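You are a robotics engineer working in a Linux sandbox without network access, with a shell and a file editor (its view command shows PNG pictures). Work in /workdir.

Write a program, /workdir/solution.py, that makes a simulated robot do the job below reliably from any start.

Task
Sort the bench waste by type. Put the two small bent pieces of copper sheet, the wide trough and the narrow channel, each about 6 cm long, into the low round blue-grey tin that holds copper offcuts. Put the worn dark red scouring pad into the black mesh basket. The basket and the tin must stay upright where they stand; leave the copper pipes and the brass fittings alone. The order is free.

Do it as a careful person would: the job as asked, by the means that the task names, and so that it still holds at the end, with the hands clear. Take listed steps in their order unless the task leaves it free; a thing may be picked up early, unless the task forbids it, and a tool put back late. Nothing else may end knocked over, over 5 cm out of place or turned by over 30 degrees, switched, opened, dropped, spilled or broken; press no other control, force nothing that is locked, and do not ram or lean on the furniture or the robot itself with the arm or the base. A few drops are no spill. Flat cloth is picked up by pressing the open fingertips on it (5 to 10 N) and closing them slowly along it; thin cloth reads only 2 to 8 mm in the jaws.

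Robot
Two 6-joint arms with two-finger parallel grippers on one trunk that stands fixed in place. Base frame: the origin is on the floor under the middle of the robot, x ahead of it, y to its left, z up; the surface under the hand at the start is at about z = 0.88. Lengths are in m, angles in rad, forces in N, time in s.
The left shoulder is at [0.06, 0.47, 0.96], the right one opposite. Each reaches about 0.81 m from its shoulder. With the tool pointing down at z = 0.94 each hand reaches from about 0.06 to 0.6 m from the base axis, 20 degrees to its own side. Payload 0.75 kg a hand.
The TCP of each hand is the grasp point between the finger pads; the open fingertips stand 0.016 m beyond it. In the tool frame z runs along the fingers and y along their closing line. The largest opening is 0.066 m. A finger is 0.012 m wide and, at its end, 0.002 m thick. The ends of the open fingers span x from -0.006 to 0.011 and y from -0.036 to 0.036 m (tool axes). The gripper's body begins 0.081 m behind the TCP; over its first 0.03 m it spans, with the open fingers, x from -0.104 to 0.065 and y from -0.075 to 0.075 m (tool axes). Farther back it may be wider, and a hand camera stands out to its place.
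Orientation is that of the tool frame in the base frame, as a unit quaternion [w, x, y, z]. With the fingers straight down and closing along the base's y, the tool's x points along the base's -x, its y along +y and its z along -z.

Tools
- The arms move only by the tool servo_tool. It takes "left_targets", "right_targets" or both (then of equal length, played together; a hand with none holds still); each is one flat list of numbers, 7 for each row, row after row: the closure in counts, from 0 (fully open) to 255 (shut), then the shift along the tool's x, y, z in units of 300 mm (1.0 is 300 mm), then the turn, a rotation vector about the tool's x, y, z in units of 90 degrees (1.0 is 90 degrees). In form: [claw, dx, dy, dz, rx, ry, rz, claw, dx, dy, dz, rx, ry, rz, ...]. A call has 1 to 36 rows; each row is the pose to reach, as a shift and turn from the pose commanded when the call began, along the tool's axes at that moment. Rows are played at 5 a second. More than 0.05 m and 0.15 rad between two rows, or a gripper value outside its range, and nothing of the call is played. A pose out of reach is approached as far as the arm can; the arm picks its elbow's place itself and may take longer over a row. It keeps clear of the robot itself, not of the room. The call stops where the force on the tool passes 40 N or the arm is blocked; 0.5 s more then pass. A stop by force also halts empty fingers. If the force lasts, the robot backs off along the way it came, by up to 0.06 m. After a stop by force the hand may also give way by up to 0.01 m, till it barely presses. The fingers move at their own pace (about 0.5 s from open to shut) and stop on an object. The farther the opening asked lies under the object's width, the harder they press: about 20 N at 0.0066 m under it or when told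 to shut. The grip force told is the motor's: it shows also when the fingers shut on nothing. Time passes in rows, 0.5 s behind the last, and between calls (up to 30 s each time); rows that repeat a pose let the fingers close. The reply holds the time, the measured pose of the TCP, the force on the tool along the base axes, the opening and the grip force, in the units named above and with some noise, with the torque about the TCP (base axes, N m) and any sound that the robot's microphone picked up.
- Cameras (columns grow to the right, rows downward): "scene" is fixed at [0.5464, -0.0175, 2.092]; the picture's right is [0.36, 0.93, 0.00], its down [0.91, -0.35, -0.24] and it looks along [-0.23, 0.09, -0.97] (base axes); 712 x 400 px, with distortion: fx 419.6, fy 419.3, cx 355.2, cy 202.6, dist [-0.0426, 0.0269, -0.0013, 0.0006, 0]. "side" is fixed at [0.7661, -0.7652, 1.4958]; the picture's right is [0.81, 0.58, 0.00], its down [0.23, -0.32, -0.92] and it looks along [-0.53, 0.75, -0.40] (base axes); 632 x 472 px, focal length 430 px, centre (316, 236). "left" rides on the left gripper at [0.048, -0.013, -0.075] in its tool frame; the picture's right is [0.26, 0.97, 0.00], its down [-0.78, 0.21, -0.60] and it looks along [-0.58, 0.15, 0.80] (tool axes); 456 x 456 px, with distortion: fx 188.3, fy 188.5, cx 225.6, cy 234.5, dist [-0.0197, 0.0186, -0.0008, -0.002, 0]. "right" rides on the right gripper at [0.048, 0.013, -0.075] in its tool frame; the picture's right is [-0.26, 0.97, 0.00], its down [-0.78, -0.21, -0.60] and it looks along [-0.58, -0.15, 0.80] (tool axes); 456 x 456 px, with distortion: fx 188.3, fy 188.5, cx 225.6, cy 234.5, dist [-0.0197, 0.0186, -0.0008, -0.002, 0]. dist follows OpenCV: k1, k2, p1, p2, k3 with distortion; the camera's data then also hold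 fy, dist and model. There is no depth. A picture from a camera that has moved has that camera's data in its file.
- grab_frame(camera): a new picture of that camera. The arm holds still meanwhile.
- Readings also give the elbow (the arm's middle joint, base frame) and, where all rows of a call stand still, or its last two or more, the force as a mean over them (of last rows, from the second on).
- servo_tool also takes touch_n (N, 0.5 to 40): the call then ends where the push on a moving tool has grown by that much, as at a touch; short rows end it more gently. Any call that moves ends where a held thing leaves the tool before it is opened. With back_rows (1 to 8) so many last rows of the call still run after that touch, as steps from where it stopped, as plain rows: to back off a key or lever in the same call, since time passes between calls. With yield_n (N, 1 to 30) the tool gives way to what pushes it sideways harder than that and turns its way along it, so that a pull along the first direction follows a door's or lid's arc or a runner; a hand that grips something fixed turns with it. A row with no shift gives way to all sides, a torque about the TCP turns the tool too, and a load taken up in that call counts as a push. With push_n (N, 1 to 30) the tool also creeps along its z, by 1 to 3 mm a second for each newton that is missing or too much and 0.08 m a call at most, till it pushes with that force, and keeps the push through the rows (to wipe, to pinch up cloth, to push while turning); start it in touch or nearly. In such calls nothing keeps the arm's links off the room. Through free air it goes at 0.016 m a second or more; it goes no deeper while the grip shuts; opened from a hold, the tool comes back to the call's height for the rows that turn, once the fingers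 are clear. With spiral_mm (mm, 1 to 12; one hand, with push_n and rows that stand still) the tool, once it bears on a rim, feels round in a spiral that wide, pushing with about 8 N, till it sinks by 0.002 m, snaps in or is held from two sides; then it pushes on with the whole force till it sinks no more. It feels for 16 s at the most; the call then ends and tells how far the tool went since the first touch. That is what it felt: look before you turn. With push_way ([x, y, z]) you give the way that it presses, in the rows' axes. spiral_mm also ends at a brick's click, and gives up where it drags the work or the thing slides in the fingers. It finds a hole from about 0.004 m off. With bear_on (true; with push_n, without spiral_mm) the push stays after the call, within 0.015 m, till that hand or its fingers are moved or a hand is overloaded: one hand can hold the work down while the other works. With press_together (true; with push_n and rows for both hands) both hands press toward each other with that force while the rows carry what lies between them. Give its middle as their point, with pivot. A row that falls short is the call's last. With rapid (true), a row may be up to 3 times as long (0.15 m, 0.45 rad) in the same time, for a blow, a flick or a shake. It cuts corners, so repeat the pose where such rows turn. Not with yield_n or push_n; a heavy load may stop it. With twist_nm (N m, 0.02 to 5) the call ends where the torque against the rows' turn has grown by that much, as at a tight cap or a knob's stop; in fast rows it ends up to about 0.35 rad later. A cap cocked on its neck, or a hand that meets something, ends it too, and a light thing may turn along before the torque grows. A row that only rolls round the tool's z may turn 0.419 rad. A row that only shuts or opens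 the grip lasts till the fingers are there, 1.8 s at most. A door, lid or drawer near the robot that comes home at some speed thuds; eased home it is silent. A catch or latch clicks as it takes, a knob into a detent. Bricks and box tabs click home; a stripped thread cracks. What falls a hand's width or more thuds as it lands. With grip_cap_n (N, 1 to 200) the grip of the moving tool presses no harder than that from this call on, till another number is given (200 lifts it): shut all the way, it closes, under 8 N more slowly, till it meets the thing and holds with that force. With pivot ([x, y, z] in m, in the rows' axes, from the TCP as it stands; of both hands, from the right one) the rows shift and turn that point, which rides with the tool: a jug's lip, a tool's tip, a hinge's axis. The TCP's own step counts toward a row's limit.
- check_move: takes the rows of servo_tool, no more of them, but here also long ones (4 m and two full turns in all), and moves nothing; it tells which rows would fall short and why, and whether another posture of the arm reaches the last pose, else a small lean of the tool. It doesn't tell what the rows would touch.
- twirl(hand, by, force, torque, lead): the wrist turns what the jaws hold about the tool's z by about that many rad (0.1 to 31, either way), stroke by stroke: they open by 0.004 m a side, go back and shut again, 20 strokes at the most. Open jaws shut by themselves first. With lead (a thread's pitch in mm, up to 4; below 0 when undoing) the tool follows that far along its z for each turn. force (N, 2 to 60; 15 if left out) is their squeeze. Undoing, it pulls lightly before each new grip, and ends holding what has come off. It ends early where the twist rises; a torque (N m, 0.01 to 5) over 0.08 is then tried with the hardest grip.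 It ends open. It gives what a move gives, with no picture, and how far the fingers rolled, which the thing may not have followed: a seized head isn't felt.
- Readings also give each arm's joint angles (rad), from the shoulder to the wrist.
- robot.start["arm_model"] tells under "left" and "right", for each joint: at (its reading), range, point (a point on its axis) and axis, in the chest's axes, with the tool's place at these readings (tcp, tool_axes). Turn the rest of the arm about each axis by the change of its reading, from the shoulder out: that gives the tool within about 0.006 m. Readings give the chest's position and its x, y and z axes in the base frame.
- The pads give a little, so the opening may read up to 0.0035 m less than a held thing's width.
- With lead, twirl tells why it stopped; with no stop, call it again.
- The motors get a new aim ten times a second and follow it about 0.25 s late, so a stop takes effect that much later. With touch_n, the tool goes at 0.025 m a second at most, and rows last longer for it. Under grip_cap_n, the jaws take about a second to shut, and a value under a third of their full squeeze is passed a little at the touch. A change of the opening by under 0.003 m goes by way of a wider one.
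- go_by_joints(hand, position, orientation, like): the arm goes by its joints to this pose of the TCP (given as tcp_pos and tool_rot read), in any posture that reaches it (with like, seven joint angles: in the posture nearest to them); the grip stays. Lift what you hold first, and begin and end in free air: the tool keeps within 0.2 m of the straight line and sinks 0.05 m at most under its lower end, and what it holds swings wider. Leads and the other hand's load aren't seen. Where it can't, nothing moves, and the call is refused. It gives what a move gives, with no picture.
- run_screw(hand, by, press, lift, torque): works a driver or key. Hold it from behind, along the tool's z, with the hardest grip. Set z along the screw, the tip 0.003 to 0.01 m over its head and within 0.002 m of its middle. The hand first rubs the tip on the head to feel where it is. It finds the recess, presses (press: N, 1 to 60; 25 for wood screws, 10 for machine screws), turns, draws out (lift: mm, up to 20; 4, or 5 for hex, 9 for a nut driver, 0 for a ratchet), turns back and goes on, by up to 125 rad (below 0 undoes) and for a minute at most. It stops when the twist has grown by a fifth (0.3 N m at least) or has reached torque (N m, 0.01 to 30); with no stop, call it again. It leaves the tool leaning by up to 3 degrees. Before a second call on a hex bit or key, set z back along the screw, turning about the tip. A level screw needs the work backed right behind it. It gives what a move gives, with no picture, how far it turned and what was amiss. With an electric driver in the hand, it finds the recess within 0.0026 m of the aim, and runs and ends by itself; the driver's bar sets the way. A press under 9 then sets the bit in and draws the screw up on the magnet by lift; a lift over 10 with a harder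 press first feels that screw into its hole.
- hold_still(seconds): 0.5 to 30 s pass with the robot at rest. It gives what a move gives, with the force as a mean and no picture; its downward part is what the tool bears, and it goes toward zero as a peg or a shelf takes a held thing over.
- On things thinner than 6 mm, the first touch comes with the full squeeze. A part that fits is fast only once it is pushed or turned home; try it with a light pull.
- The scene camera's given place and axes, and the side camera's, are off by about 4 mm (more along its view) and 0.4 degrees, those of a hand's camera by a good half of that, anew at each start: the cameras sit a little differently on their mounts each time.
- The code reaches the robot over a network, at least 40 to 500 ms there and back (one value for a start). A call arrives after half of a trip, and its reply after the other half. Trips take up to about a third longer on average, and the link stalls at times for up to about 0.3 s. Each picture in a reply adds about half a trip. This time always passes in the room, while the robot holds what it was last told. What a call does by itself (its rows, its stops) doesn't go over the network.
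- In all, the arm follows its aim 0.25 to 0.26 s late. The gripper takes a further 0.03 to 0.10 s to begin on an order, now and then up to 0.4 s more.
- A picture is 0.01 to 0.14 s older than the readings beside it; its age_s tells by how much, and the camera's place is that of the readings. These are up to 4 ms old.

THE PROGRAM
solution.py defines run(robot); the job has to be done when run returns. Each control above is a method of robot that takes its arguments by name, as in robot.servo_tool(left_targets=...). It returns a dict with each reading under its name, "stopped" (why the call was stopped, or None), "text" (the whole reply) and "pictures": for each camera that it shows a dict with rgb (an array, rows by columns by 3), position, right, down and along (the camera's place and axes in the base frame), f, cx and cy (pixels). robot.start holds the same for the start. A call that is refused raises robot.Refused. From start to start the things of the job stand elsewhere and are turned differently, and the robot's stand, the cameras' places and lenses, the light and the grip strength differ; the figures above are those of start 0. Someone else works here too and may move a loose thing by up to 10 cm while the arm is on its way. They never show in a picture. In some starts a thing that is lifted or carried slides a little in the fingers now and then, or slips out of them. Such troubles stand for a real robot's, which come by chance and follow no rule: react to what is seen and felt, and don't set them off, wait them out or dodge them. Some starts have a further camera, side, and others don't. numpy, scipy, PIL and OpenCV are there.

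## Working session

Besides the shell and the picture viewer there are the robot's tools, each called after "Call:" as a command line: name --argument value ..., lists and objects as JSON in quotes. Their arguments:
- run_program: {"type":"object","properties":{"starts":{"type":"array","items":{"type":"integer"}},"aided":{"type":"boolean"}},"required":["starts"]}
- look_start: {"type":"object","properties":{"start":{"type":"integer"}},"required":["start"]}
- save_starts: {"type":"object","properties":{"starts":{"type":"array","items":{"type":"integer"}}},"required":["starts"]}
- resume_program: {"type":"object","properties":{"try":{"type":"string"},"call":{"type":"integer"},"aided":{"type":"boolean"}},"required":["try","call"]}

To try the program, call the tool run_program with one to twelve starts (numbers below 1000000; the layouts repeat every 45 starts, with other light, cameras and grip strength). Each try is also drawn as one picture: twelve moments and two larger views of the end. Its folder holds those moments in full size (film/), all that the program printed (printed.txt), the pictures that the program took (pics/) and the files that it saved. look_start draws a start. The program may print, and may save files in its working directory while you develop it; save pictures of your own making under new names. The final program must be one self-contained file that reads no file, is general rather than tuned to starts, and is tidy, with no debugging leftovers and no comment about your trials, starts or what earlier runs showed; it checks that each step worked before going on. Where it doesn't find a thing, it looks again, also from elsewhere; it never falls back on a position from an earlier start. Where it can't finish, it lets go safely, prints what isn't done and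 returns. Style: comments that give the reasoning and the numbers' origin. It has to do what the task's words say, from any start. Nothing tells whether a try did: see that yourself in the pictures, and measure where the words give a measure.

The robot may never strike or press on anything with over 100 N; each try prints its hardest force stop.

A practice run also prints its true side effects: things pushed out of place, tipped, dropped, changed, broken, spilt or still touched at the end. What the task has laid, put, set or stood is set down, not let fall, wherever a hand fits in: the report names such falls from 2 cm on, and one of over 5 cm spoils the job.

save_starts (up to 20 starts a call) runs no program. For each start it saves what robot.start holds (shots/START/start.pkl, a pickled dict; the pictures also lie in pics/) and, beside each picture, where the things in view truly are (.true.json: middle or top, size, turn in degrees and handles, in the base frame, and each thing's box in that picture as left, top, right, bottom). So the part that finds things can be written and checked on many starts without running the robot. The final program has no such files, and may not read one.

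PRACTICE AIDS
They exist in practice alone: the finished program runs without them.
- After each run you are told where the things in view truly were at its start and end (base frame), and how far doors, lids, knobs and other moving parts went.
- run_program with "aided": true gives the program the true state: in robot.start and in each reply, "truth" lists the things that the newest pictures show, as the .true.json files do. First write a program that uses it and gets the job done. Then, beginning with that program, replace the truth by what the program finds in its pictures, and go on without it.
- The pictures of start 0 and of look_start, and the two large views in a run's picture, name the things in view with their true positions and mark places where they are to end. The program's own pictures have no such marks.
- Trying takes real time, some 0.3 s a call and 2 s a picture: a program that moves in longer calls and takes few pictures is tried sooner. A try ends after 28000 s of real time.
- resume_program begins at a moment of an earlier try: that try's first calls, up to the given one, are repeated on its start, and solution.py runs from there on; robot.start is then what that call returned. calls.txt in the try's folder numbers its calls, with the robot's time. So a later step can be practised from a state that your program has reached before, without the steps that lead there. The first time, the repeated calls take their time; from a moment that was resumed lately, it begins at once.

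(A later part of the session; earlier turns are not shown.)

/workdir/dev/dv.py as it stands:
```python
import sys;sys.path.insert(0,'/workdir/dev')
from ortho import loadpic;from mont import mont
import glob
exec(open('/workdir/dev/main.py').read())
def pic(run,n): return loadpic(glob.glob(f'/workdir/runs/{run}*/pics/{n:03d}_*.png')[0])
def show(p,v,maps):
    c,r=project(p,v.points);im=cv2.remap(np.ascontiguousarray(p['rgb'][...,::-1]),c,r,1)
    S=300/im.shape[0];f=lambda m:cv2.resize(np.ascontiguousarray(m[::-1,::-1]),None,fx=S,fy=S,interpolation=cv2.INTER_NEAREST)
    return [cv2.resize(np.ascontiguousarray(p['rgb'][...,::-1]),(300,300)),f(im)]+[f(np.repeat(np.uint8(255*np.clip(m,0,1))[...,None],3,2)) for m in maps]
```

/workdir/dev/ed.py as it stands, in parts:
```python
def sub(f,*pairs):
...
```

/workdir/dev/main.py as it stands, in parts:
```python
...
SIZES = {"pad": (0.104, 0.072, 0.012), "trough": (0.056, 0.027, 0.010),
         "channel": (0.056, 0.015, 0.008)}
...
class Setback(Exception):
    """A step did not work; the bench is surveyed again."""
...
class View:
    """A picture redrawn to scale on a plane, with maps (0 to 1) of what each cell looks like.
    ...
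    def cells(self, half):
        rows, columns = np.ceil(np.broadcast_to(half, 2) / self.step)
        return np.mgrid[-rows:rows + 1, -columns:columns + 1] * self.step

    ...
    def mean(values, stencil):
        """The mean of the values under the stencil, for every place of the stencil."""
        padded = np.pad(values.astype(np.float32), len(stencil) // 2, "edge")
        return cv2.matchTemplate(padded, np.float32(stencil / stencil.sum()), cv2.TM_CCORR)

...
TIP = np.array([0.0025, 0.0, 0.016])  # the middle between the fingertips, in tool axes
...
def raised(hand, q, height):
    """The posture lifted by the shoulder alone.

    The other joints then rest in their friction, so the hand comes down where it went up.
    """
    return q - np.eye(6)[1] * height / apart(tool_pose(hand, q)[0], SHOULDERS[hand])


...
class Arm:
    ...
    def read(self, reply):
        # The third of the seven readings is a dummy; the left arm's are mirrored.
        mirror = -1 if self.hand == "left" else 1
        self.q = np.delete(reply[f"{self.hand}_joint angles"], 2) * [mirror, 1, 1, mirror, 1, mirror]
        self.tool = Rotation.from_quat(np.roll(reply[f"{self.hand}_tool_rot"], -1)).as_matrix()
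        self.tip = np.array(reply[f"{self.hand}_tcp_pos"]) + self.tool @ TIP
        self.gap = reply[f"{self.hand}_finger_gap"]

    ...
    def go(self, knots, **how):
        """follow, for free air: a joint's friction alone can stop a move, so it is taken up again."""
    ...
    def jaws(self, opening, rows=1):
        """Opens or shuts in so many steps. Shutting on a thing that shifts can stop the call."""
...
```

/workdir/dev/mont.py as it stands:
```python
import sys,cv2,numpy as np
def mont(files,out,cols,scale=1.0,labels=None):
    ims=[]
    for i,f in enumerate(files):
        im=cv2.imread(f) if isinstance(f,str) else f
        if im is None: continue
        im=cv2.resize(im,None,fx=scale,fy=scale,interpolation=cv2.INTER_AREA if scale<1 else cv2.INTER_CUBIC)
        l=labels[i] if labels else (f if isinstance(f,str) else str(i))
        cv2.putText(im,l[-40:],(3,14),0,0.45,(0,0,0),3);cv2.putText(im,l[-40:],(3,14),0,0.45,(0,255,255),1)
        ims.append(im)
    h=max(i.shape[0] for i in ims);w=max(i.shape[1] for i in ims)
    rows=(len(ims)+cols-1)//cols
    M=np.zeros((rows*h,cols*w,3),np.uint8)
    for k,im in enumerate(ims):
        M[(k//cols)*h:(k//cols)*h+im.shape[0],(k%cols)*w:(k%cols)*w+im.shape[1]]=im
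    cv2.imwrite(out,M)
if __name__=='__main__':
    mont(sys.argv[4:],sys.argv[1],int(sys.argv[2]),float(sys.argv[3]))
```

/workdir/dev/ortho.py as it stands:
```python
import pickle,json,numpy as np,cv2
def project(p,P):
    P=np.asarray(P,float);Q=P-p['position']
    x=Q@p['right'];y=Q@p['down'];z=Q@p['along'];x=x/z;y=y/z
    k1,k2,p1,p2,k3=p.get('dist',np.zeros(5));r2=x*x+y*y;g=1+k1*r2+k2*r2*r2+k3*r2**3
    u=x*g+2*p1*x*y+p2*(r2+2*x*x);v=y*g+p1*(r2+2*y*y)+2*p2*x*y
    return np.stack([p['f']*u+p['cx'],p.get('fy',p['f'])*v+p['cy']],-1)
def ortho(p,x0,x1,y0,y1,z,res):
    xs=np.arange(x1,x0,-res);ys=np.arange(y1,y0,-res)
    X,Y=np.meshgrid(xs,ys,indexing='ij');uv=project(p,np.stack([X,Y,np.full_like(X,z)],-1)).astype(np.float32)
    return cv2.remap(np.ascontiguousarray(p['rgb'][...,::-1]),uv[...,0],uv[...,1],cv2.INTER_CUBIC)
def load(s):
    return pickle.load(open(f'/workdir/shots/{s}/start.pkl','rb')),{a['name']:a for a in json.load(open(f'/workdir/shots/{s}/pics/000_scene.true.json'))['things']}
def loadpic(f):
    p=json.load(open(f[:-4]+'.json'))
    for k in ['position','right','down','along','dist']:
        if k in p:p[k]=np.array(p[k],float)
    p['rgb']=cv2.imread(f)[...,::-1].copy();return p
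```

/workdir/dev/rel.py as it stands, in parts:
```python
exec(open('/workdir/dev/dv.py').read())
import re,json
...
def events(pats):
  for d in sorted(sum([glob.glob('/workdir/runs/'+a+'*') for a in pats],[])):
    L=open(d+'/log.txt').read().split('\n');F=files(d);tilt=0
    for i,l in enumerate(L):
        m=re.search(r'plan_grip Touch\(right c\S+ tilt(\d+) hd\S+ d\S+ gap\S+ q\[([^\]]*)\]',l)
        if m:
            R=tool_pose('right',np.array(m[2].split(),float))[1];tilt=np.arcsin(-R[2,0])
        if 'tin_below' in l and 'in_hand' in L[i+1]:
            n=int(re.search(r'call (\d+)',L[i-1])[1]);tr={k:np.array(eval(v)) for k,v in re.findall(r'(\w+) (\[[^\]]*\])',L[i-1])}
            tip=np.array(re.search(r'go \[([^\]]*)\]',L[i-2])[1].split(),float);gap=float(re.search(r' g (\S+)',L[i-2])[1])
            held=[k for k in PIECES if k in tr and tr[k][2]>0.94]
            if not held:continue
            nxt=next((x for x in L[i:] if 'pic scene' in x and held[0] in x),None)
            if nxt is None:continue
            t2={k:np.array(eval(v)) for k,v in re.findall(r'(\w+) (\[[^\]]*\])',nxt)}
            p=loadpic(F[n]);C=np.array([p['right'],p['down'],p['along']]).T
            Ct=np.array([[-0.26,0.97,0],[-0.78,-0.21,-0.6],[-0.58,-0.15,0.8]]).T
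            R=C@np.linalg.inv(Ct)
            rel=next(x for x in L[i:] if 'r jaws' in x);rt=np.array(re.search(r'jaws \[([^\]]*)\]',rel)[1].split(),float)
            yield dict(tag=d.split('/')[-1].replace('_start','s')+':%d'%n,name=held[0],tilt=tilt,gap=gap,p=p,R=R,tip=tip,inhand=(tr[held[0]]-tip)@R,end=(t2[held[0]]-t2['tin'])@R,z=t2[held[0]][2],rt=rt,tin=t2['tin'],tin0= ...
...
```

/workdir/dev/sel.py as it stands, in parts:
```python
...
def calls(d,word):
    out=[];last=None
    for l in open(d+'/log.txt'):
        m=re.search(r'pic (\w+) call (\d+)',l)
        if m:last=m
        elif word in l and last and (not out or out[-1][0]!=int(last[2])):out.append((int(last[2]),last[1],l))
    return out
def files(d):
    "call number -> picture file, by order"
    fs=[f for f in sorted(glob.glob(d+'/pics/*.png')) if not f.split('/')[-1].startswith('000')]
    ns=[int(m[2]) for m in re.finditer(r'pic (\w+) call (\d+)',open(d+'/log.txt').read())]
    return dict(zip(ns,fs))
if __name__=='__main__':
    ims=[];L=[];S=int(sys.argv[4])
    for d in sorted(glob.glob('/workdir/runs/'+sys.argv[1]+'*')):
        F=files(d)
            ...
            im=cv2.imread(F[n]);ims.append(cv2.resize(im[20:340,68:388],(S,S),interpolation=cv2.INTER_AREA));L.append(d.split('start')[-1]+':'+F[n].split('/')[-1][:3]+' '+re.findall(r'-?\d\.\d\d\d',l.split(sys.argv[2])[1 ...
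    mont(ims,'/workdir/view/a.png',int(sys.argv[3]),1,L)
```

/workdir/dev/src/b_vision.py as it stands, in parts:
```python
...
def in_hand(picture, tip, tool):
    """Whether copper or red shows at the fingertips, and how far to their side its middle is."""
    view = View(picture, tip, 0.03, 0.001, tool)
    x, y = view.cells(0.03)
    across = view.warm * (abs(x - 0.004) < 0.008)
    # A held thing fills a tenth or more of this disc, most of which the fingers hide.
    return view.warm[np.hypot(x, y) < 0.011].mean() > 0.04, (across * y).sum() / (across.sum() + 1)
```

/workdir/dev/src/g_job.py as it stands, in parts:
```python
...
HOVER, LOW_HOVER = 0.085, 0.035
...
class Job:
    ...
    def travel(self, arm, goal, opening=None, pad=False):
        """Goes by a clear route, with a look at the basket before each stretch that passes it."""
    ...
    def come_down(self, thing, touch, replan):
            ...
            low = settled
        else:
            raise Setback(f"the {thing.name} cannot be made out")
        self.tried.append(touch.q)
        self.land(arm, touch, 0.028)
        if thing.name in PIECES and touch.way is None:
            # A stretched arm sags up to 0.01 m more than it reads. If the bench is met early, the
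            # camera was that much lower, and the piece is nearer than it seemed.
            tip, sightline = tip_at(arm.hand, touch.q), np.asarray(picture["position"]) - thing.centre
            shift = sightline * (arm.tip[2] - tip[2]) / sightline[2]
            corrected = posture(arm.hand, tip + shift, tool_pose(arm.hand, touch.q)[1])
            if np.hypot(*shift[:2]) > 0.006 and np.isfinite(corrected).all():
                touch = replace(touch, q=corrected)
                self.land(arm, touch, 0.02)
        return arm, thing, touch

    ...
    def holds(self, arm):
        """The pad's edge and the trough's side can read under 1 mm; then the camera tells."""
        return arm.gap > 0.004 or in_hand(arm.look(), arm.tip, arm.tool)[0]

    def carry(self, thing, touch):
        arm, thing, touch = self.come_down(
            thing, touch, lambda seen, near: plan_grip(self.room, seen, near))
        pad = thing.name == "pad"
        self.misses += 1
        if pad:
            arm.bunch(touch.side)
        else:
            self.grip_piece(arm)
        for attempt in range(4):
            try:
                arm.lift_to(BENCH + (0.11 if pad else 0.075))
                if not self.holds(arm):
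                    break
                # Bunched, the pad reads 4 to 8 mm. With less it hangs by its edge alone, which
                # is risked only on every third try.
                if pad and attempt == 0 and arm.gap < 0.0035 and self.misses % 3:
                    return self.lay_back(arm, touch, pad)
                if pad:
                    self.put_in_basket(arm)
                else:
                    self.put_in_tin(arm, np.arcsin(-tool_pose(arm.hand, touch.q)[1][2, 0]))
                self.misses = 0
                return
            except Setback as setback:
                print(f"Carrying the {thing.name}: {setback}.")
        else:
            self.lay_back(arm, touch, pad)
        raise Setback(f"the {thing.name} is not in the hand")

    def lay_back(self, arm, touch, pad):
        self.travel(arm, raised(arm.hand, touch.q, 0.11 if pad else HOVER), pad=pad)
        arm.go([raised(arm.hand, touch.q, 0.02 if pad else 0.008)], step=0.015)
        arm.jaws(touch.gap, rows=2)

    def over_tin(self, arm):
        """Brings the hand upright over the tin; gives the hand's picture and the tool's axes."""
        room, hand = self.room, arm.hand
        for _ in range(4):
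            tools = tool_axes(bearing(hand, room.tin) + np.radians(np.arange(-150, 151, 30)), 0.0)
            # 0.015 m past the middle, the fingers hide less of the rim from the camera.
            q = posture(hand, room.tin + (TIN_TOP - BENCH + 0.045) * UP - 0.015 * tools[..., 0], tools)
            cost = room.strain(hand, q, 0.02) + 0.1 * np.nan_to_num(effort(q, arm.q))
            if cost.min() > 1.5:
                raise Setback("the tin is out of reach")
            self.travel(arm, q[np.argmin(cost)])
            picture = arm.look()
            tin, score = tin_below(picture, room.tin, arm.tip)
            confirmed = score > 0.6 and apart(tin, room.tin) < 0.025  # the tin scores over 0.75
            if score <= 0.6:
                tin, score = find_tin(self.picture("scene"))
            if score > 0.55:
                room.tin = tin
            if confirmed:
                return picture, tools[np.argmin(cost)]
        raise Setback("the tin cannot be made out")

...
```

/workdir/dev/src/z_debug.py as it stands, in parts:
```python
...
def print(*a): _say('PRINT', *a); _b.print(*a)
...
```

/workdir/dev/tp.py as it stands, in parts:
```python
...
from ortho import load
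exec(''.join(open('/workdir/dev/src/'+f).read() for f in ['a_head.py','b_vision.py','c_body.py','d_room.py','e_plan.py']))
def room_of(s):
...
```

```bash
cd /workdir/dev; cat > ih.py <<'E'
exec(open('/workdir/dev/dv.py').read())
import re
from sel import files
def cases(pats):
  for d in sorted(sum([glob.glob('/workdir/runs/'+a+'*') for a in pats],[])):
    L=open(d+'/log.txt').read().split('\n');F=files(d)
    for i,l in enumerate(L):
        if ' in_hand ' not in l:continue
        pl=next(x for x in L[i::-1] if re.search('pic (left|right)',x));m=re.search(r'pic (\w+) call (\d+)',pl);hand,n=m[1],int(m[2])
        tr={k:np.array(eval(v)) for k,v in re.findall(r'(\w+) (\[[^\]]*\])',pl)}
        if not tr or n not in F:continue
        p=loadpic(F[n]);C=np.array([p['right'],p['down'],p['along']]).T;s=1 if hand=='right' else -1
        Ct=np.array([[-0.26*s,0.97,0],[-0.78,-0.21*s,-0.6],[-0.58,-0.15*s,0.8]]).T
        U,_,V=np.linalg.svd(C@np.linalg.inv(Ct));R=U@V
        tip=np.array(p['position'])+R@(TIP-[0.048,0.013*s,-0.075])
        held=[k for k in SIZES if k in tr and tr[k][2]>0.925 and np.linalg.norm(tr[k]-tip)<0.08]
        yield dict(tag=d.split('/')[-1].replace('_start','s')+':%d'%n,held=held,p=p,tip=tip,R=R,hand=hand,tin='tin_below' in L[i-1],f=F[n])
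if __name__=='__main__':
  C=list(cases(['017','018','02[0-4]','028','029','03']))
  for c in C:
    v=View(c['p'],c['tip'],0.03,0.001,c['R']);x,y=v.cells(0.03);c['s']=v.warm[np.hypot(x,y)<0.011].mean()
  H=sorted([c for c in C if c['held']],key=lambda c:c['s']);E=sorted([c for c in C if not c['held']],key=lambda c:-c['s'])
  print(len(H),[(c['tag'],c['held'][0][:2],round(float(c['s']),3)) for c in H[:10]]);print(len(E),[(c['tag'],round(float(c['s']),3)) for c in E[:10]])
  sel=H[:6]+E[:6]
  mont([cv2.resize(cv2.imread(c['f'])[110:290,130:310],(240,240)) for c in sel],'/workdir/view/a.png',6,1,[c['tag'] for c in sel])
E
python3 ih.py
```

```text
115 [('018s2:22', 'pa', 0.038), ('030s29:58', 'tr', 0.056), ('018s13:37', 'pa', 0.057), ('030s29:77', 'tr', 0.057), ('023s10:80', 'tr', 0.065), ('024s14:98', 'tr', 0.069), ('030s34:26', 'pa', 0.071), ('030s32:47', 'tr', 0.091), ('024s14:100', 'tr', 0.094), ('029s12:97', 'tr', 0.096)]
30 [('023s8:66', 0.291), ('024s7:132', 0.117), ('018s6:191', 0.058), ('029s24:150', 0.051), ('029s23:61', 0.025), ('018s6:50', 0.018), ('024s7:156', 0.018), ('024s7:134', 0.013), ('024s28:25', 0.009), ('030s31:104', 0.008)]
```

View /workdir/view/a.png

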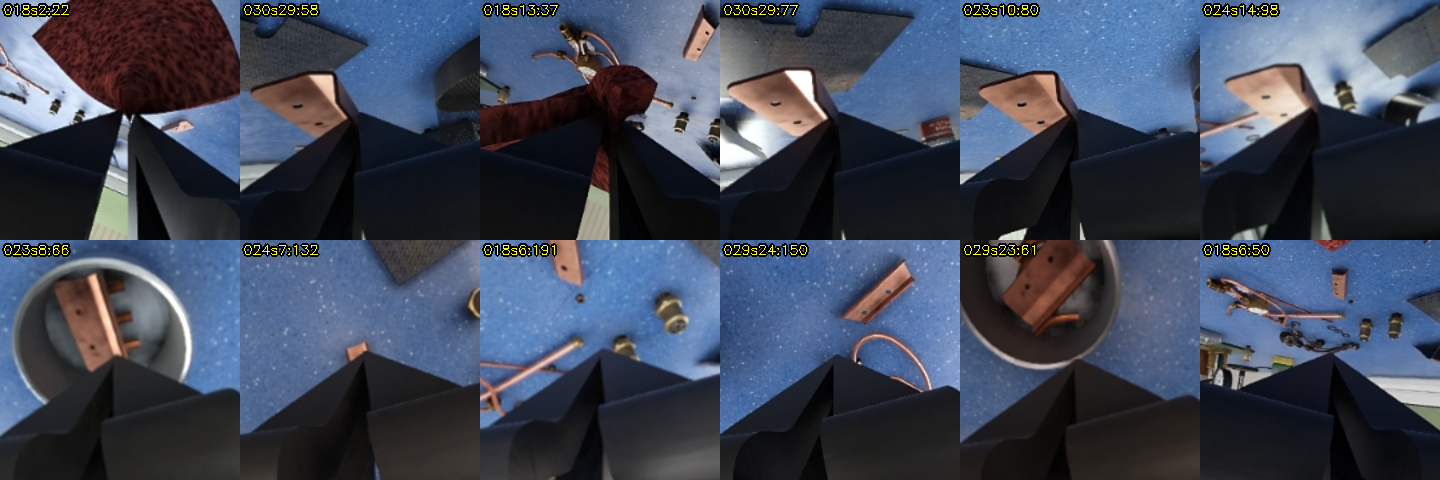

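```bash
cd /workdir/dev; cat > ih2.py <<'E'
exec(open('/workdir/dev/ih.py').read().split("if __name__")[0])
C=list(cases(['017','018','02[0-4]','028','029','03']))
def sc(c,kind,r):
    v=View(c['p'],c['tip'],0.04,0.001,c['R']);x,y=v.cells(0.04);w=np.maximum(v.warm,v.red)
    if kind=='disc':return w[np.hypot(x,y)<r].mean()
    if kind=='ahead':return w[np.hypot(x-0.006,y)<r].mean()
    if kind=='cc':
        n,lab=cv2.connectedComponents(cv2.morphologyEx(np.uint8(w>0.4),cv2.MORPH_OPEN,np.ones((3,3))))
        ids=np.unique(lab[np.hypot(x,y)<r]);return np.isin(lab,ids[ids>0]).sum()/1000
for kind,r in (('disc',0.011),('disc',0.016),('disc',0.022),('ahead',0.016),('cc',0.012),('cc',0.016)):
    H=sorted((round(float(sc(c,kind,r)),3),c['tag']) for c in C if c['held']);E=sorted(((round(float(sc(c,kind,r)),3),c['tag']) for c in C if not c['held']),reverse=True)
    print(kind,r,'held',H[:5],'\n     empty',E[:7])
E
python3 ih2.py
```

```text
disc 0.011 held [(0.068, '030s29:58'), (0.069, '030s29:77'), (0.075, '023s10:80'), (0.078, '024s14:98'), (0.094, '024s14:100')] 
     empty [(0.291, '023s8:66'), (0.117, '024s7:132'), (0.058, '018s6:191'), (0.051, '029s24:150'), (0.025, '029s23:61'), (0.018, '024s7:156'), (0.018, '018s6:50')]
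disc 0.016 held [(0.111, '030s34:84'), (0.124, '030s29:58'), (0.129, '030s29:77'), (0.134, '023s10:80'), (0.152, '030s32:47')] 
     empty [(0.29, '023s8:66'), (0.075, '018s6:191'), (0.055, '024s7:132'), (0.054, '024s28:25'), (0.047, '030s31:104'), (0.047, '029s23:61'), (0.037, '029s24:150')]
disc 0.022 held [(0.083, '030s34:84'), (0.159, '023s20:50'), (0.163, '030s32:47'), (0.166, '030s29:58'), (0.168, '029s25:103')] 
     empty [(0.25, '023s8:66'), (0.094, '029s23:61'), (0.083, '030s31:104'), (0.057, '029s24:150'), (0.057, '018s6:191'), (0.052, '018s6:50'), (0.042, '024s28:25')]
ahead 0.016 held [(0.129, '030s34:84'), (0.202, '030s29:58'), (0.216, '023s10:80'), (0.227, '030s32:47'), (0.24, '023s20:50')] 
     empty [(0.451, '023s8:66'), (0.118, '029s23:61'), (0.091, '018s6:191'), (0.087, '030s31:104'), (0.071, '029s24:150'), (0.057, '024s28:25'), (0.056, '018s6:50')]
cc 0.012 held [(0.067, '030s34:84'), (0.206, '029s25:103'), (0.352, '029s12:99'), (0.368, '029s12:97'), (0.383, '018s13:151')] 
     empty [(0.668, '023s8:66'), (0.04, '024s7:132'), (0.04, '018s6:191'), (0.0, '030s31:104'), (0.0, '029s25:21'), (0.0, '029s24:95'), (0.0, '029s24:152')]
cc 0.016 held [(0.067, '030s34:84'), (0.206, '029s25:103'), (0.352, '029s12:99'), (0.368, '029s12:97'), (0.383, '018s13:151')] 
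     empty [(0.825, '029s23:61'), (0.668, '023s8:66'), (0.501, '024s7:134'), (0.152, '018s6:191'), (0.076, '030s31:104'), (0.04, '024s7:132'), (0.029, '024s28:25')]
```

```bash
cd /workdir/dev;  PYTHONPATH=. python3 - <<'E'
from ed import sub
sub('b_vision.py',('    across = view.warm',None),'''    across = view.warm * (abs(x - 0.004) < 0.008)
    # The fingers hide half of this disc; a held thing fills 0.13 of it or more.
    filled = np.maximum(view.warm, view.red)[np.hypot(x - 0.006, y) < 0.016].mean()
    return filled > 0.1, (across * y).sum() / (across.sum() + 1)


''')
sub('g_job.py',('''                if not self.holds(arm):
                    break
''','''                if pad:
                    self.put_in_basket'''),'''                # Bunched, the pad reads 4 to 8 mm. With less it hangs by its edge alone, which
                # is risked only on every third try.
                loose = pad and attempt == 0 and arm.gap < 0.0035 and self.misses % 3
                if loose or not self.holds(arm):
                    break
''',('''        else:
            self.lay_back(arm, touch, pad)''','''    def over_tin'''),'''        # In case something is in the jaws after all, they open only back down at the bench.
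        self.travel(arm, raised(arm.hand, touch.q, 0.11 if pad else HOVER), pad=pad)
        arm.go([raised(arm.hand, touch.q, 0.022 if pad else 0.013)], step=0.015)
        arm.jaws(touch.gap, rows=2)
        raise Setback(f"the {thing.name} was not delivered")

''')
E
sh build.sh; sed -n '/def carry/,/def over_tin/p' src/g_job.py
```

```text
1197 ../main.py
    def carry(self, thing, touch):
        arm, thing, touch = self.come_down(
            thing, touch, lambda seen, near: plan_grip(self.room, seen, near))
        pad = thing.name == "pad"
        self.misses += 1
        if pad:
            arm.bunch(touch.side)
        else:
            self.grip_piece(arm)
        for attempt in range(4):
            try:
                arm.lift_to(BENCH + (0.11 if pad else 0.075))
                # Bunched, the pad reads 4 to 8 mm. With less it hangs by its edge alone, which
                # is risked only on every third try.
                loose = pad and attempt == 0 and arm.gap < 0.0035 and self.misses % 3
                if loose or not self.holds(arm):
                    break
                if pad:
                    self.put_in_basket(arm)
                else:
                    self.put_in_tin(arm, np.arcsin(-tool_pose(arm.hand, touch.q)[1][2, 0]))
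                self.misses = 0
                return
            except Setback as setback:
                print(f"Carrying the {thing.name}: {setback}.")
        # In case something is in the jaws after all, they open only back down at the bench.
        self.travel(arm, raised(arm.hand, touch.q, 0.11 if pad else HOVER), pad=pad)
        arm.go([raised(arm.hand, touch.q, 0.022 if pad else 0.013)], step=0.015)
        arm.jaws(touch.gap, rows=2)
        raise Setback(f"the {thing.name} was not delivered")

    def over_tin(self, arm):
```

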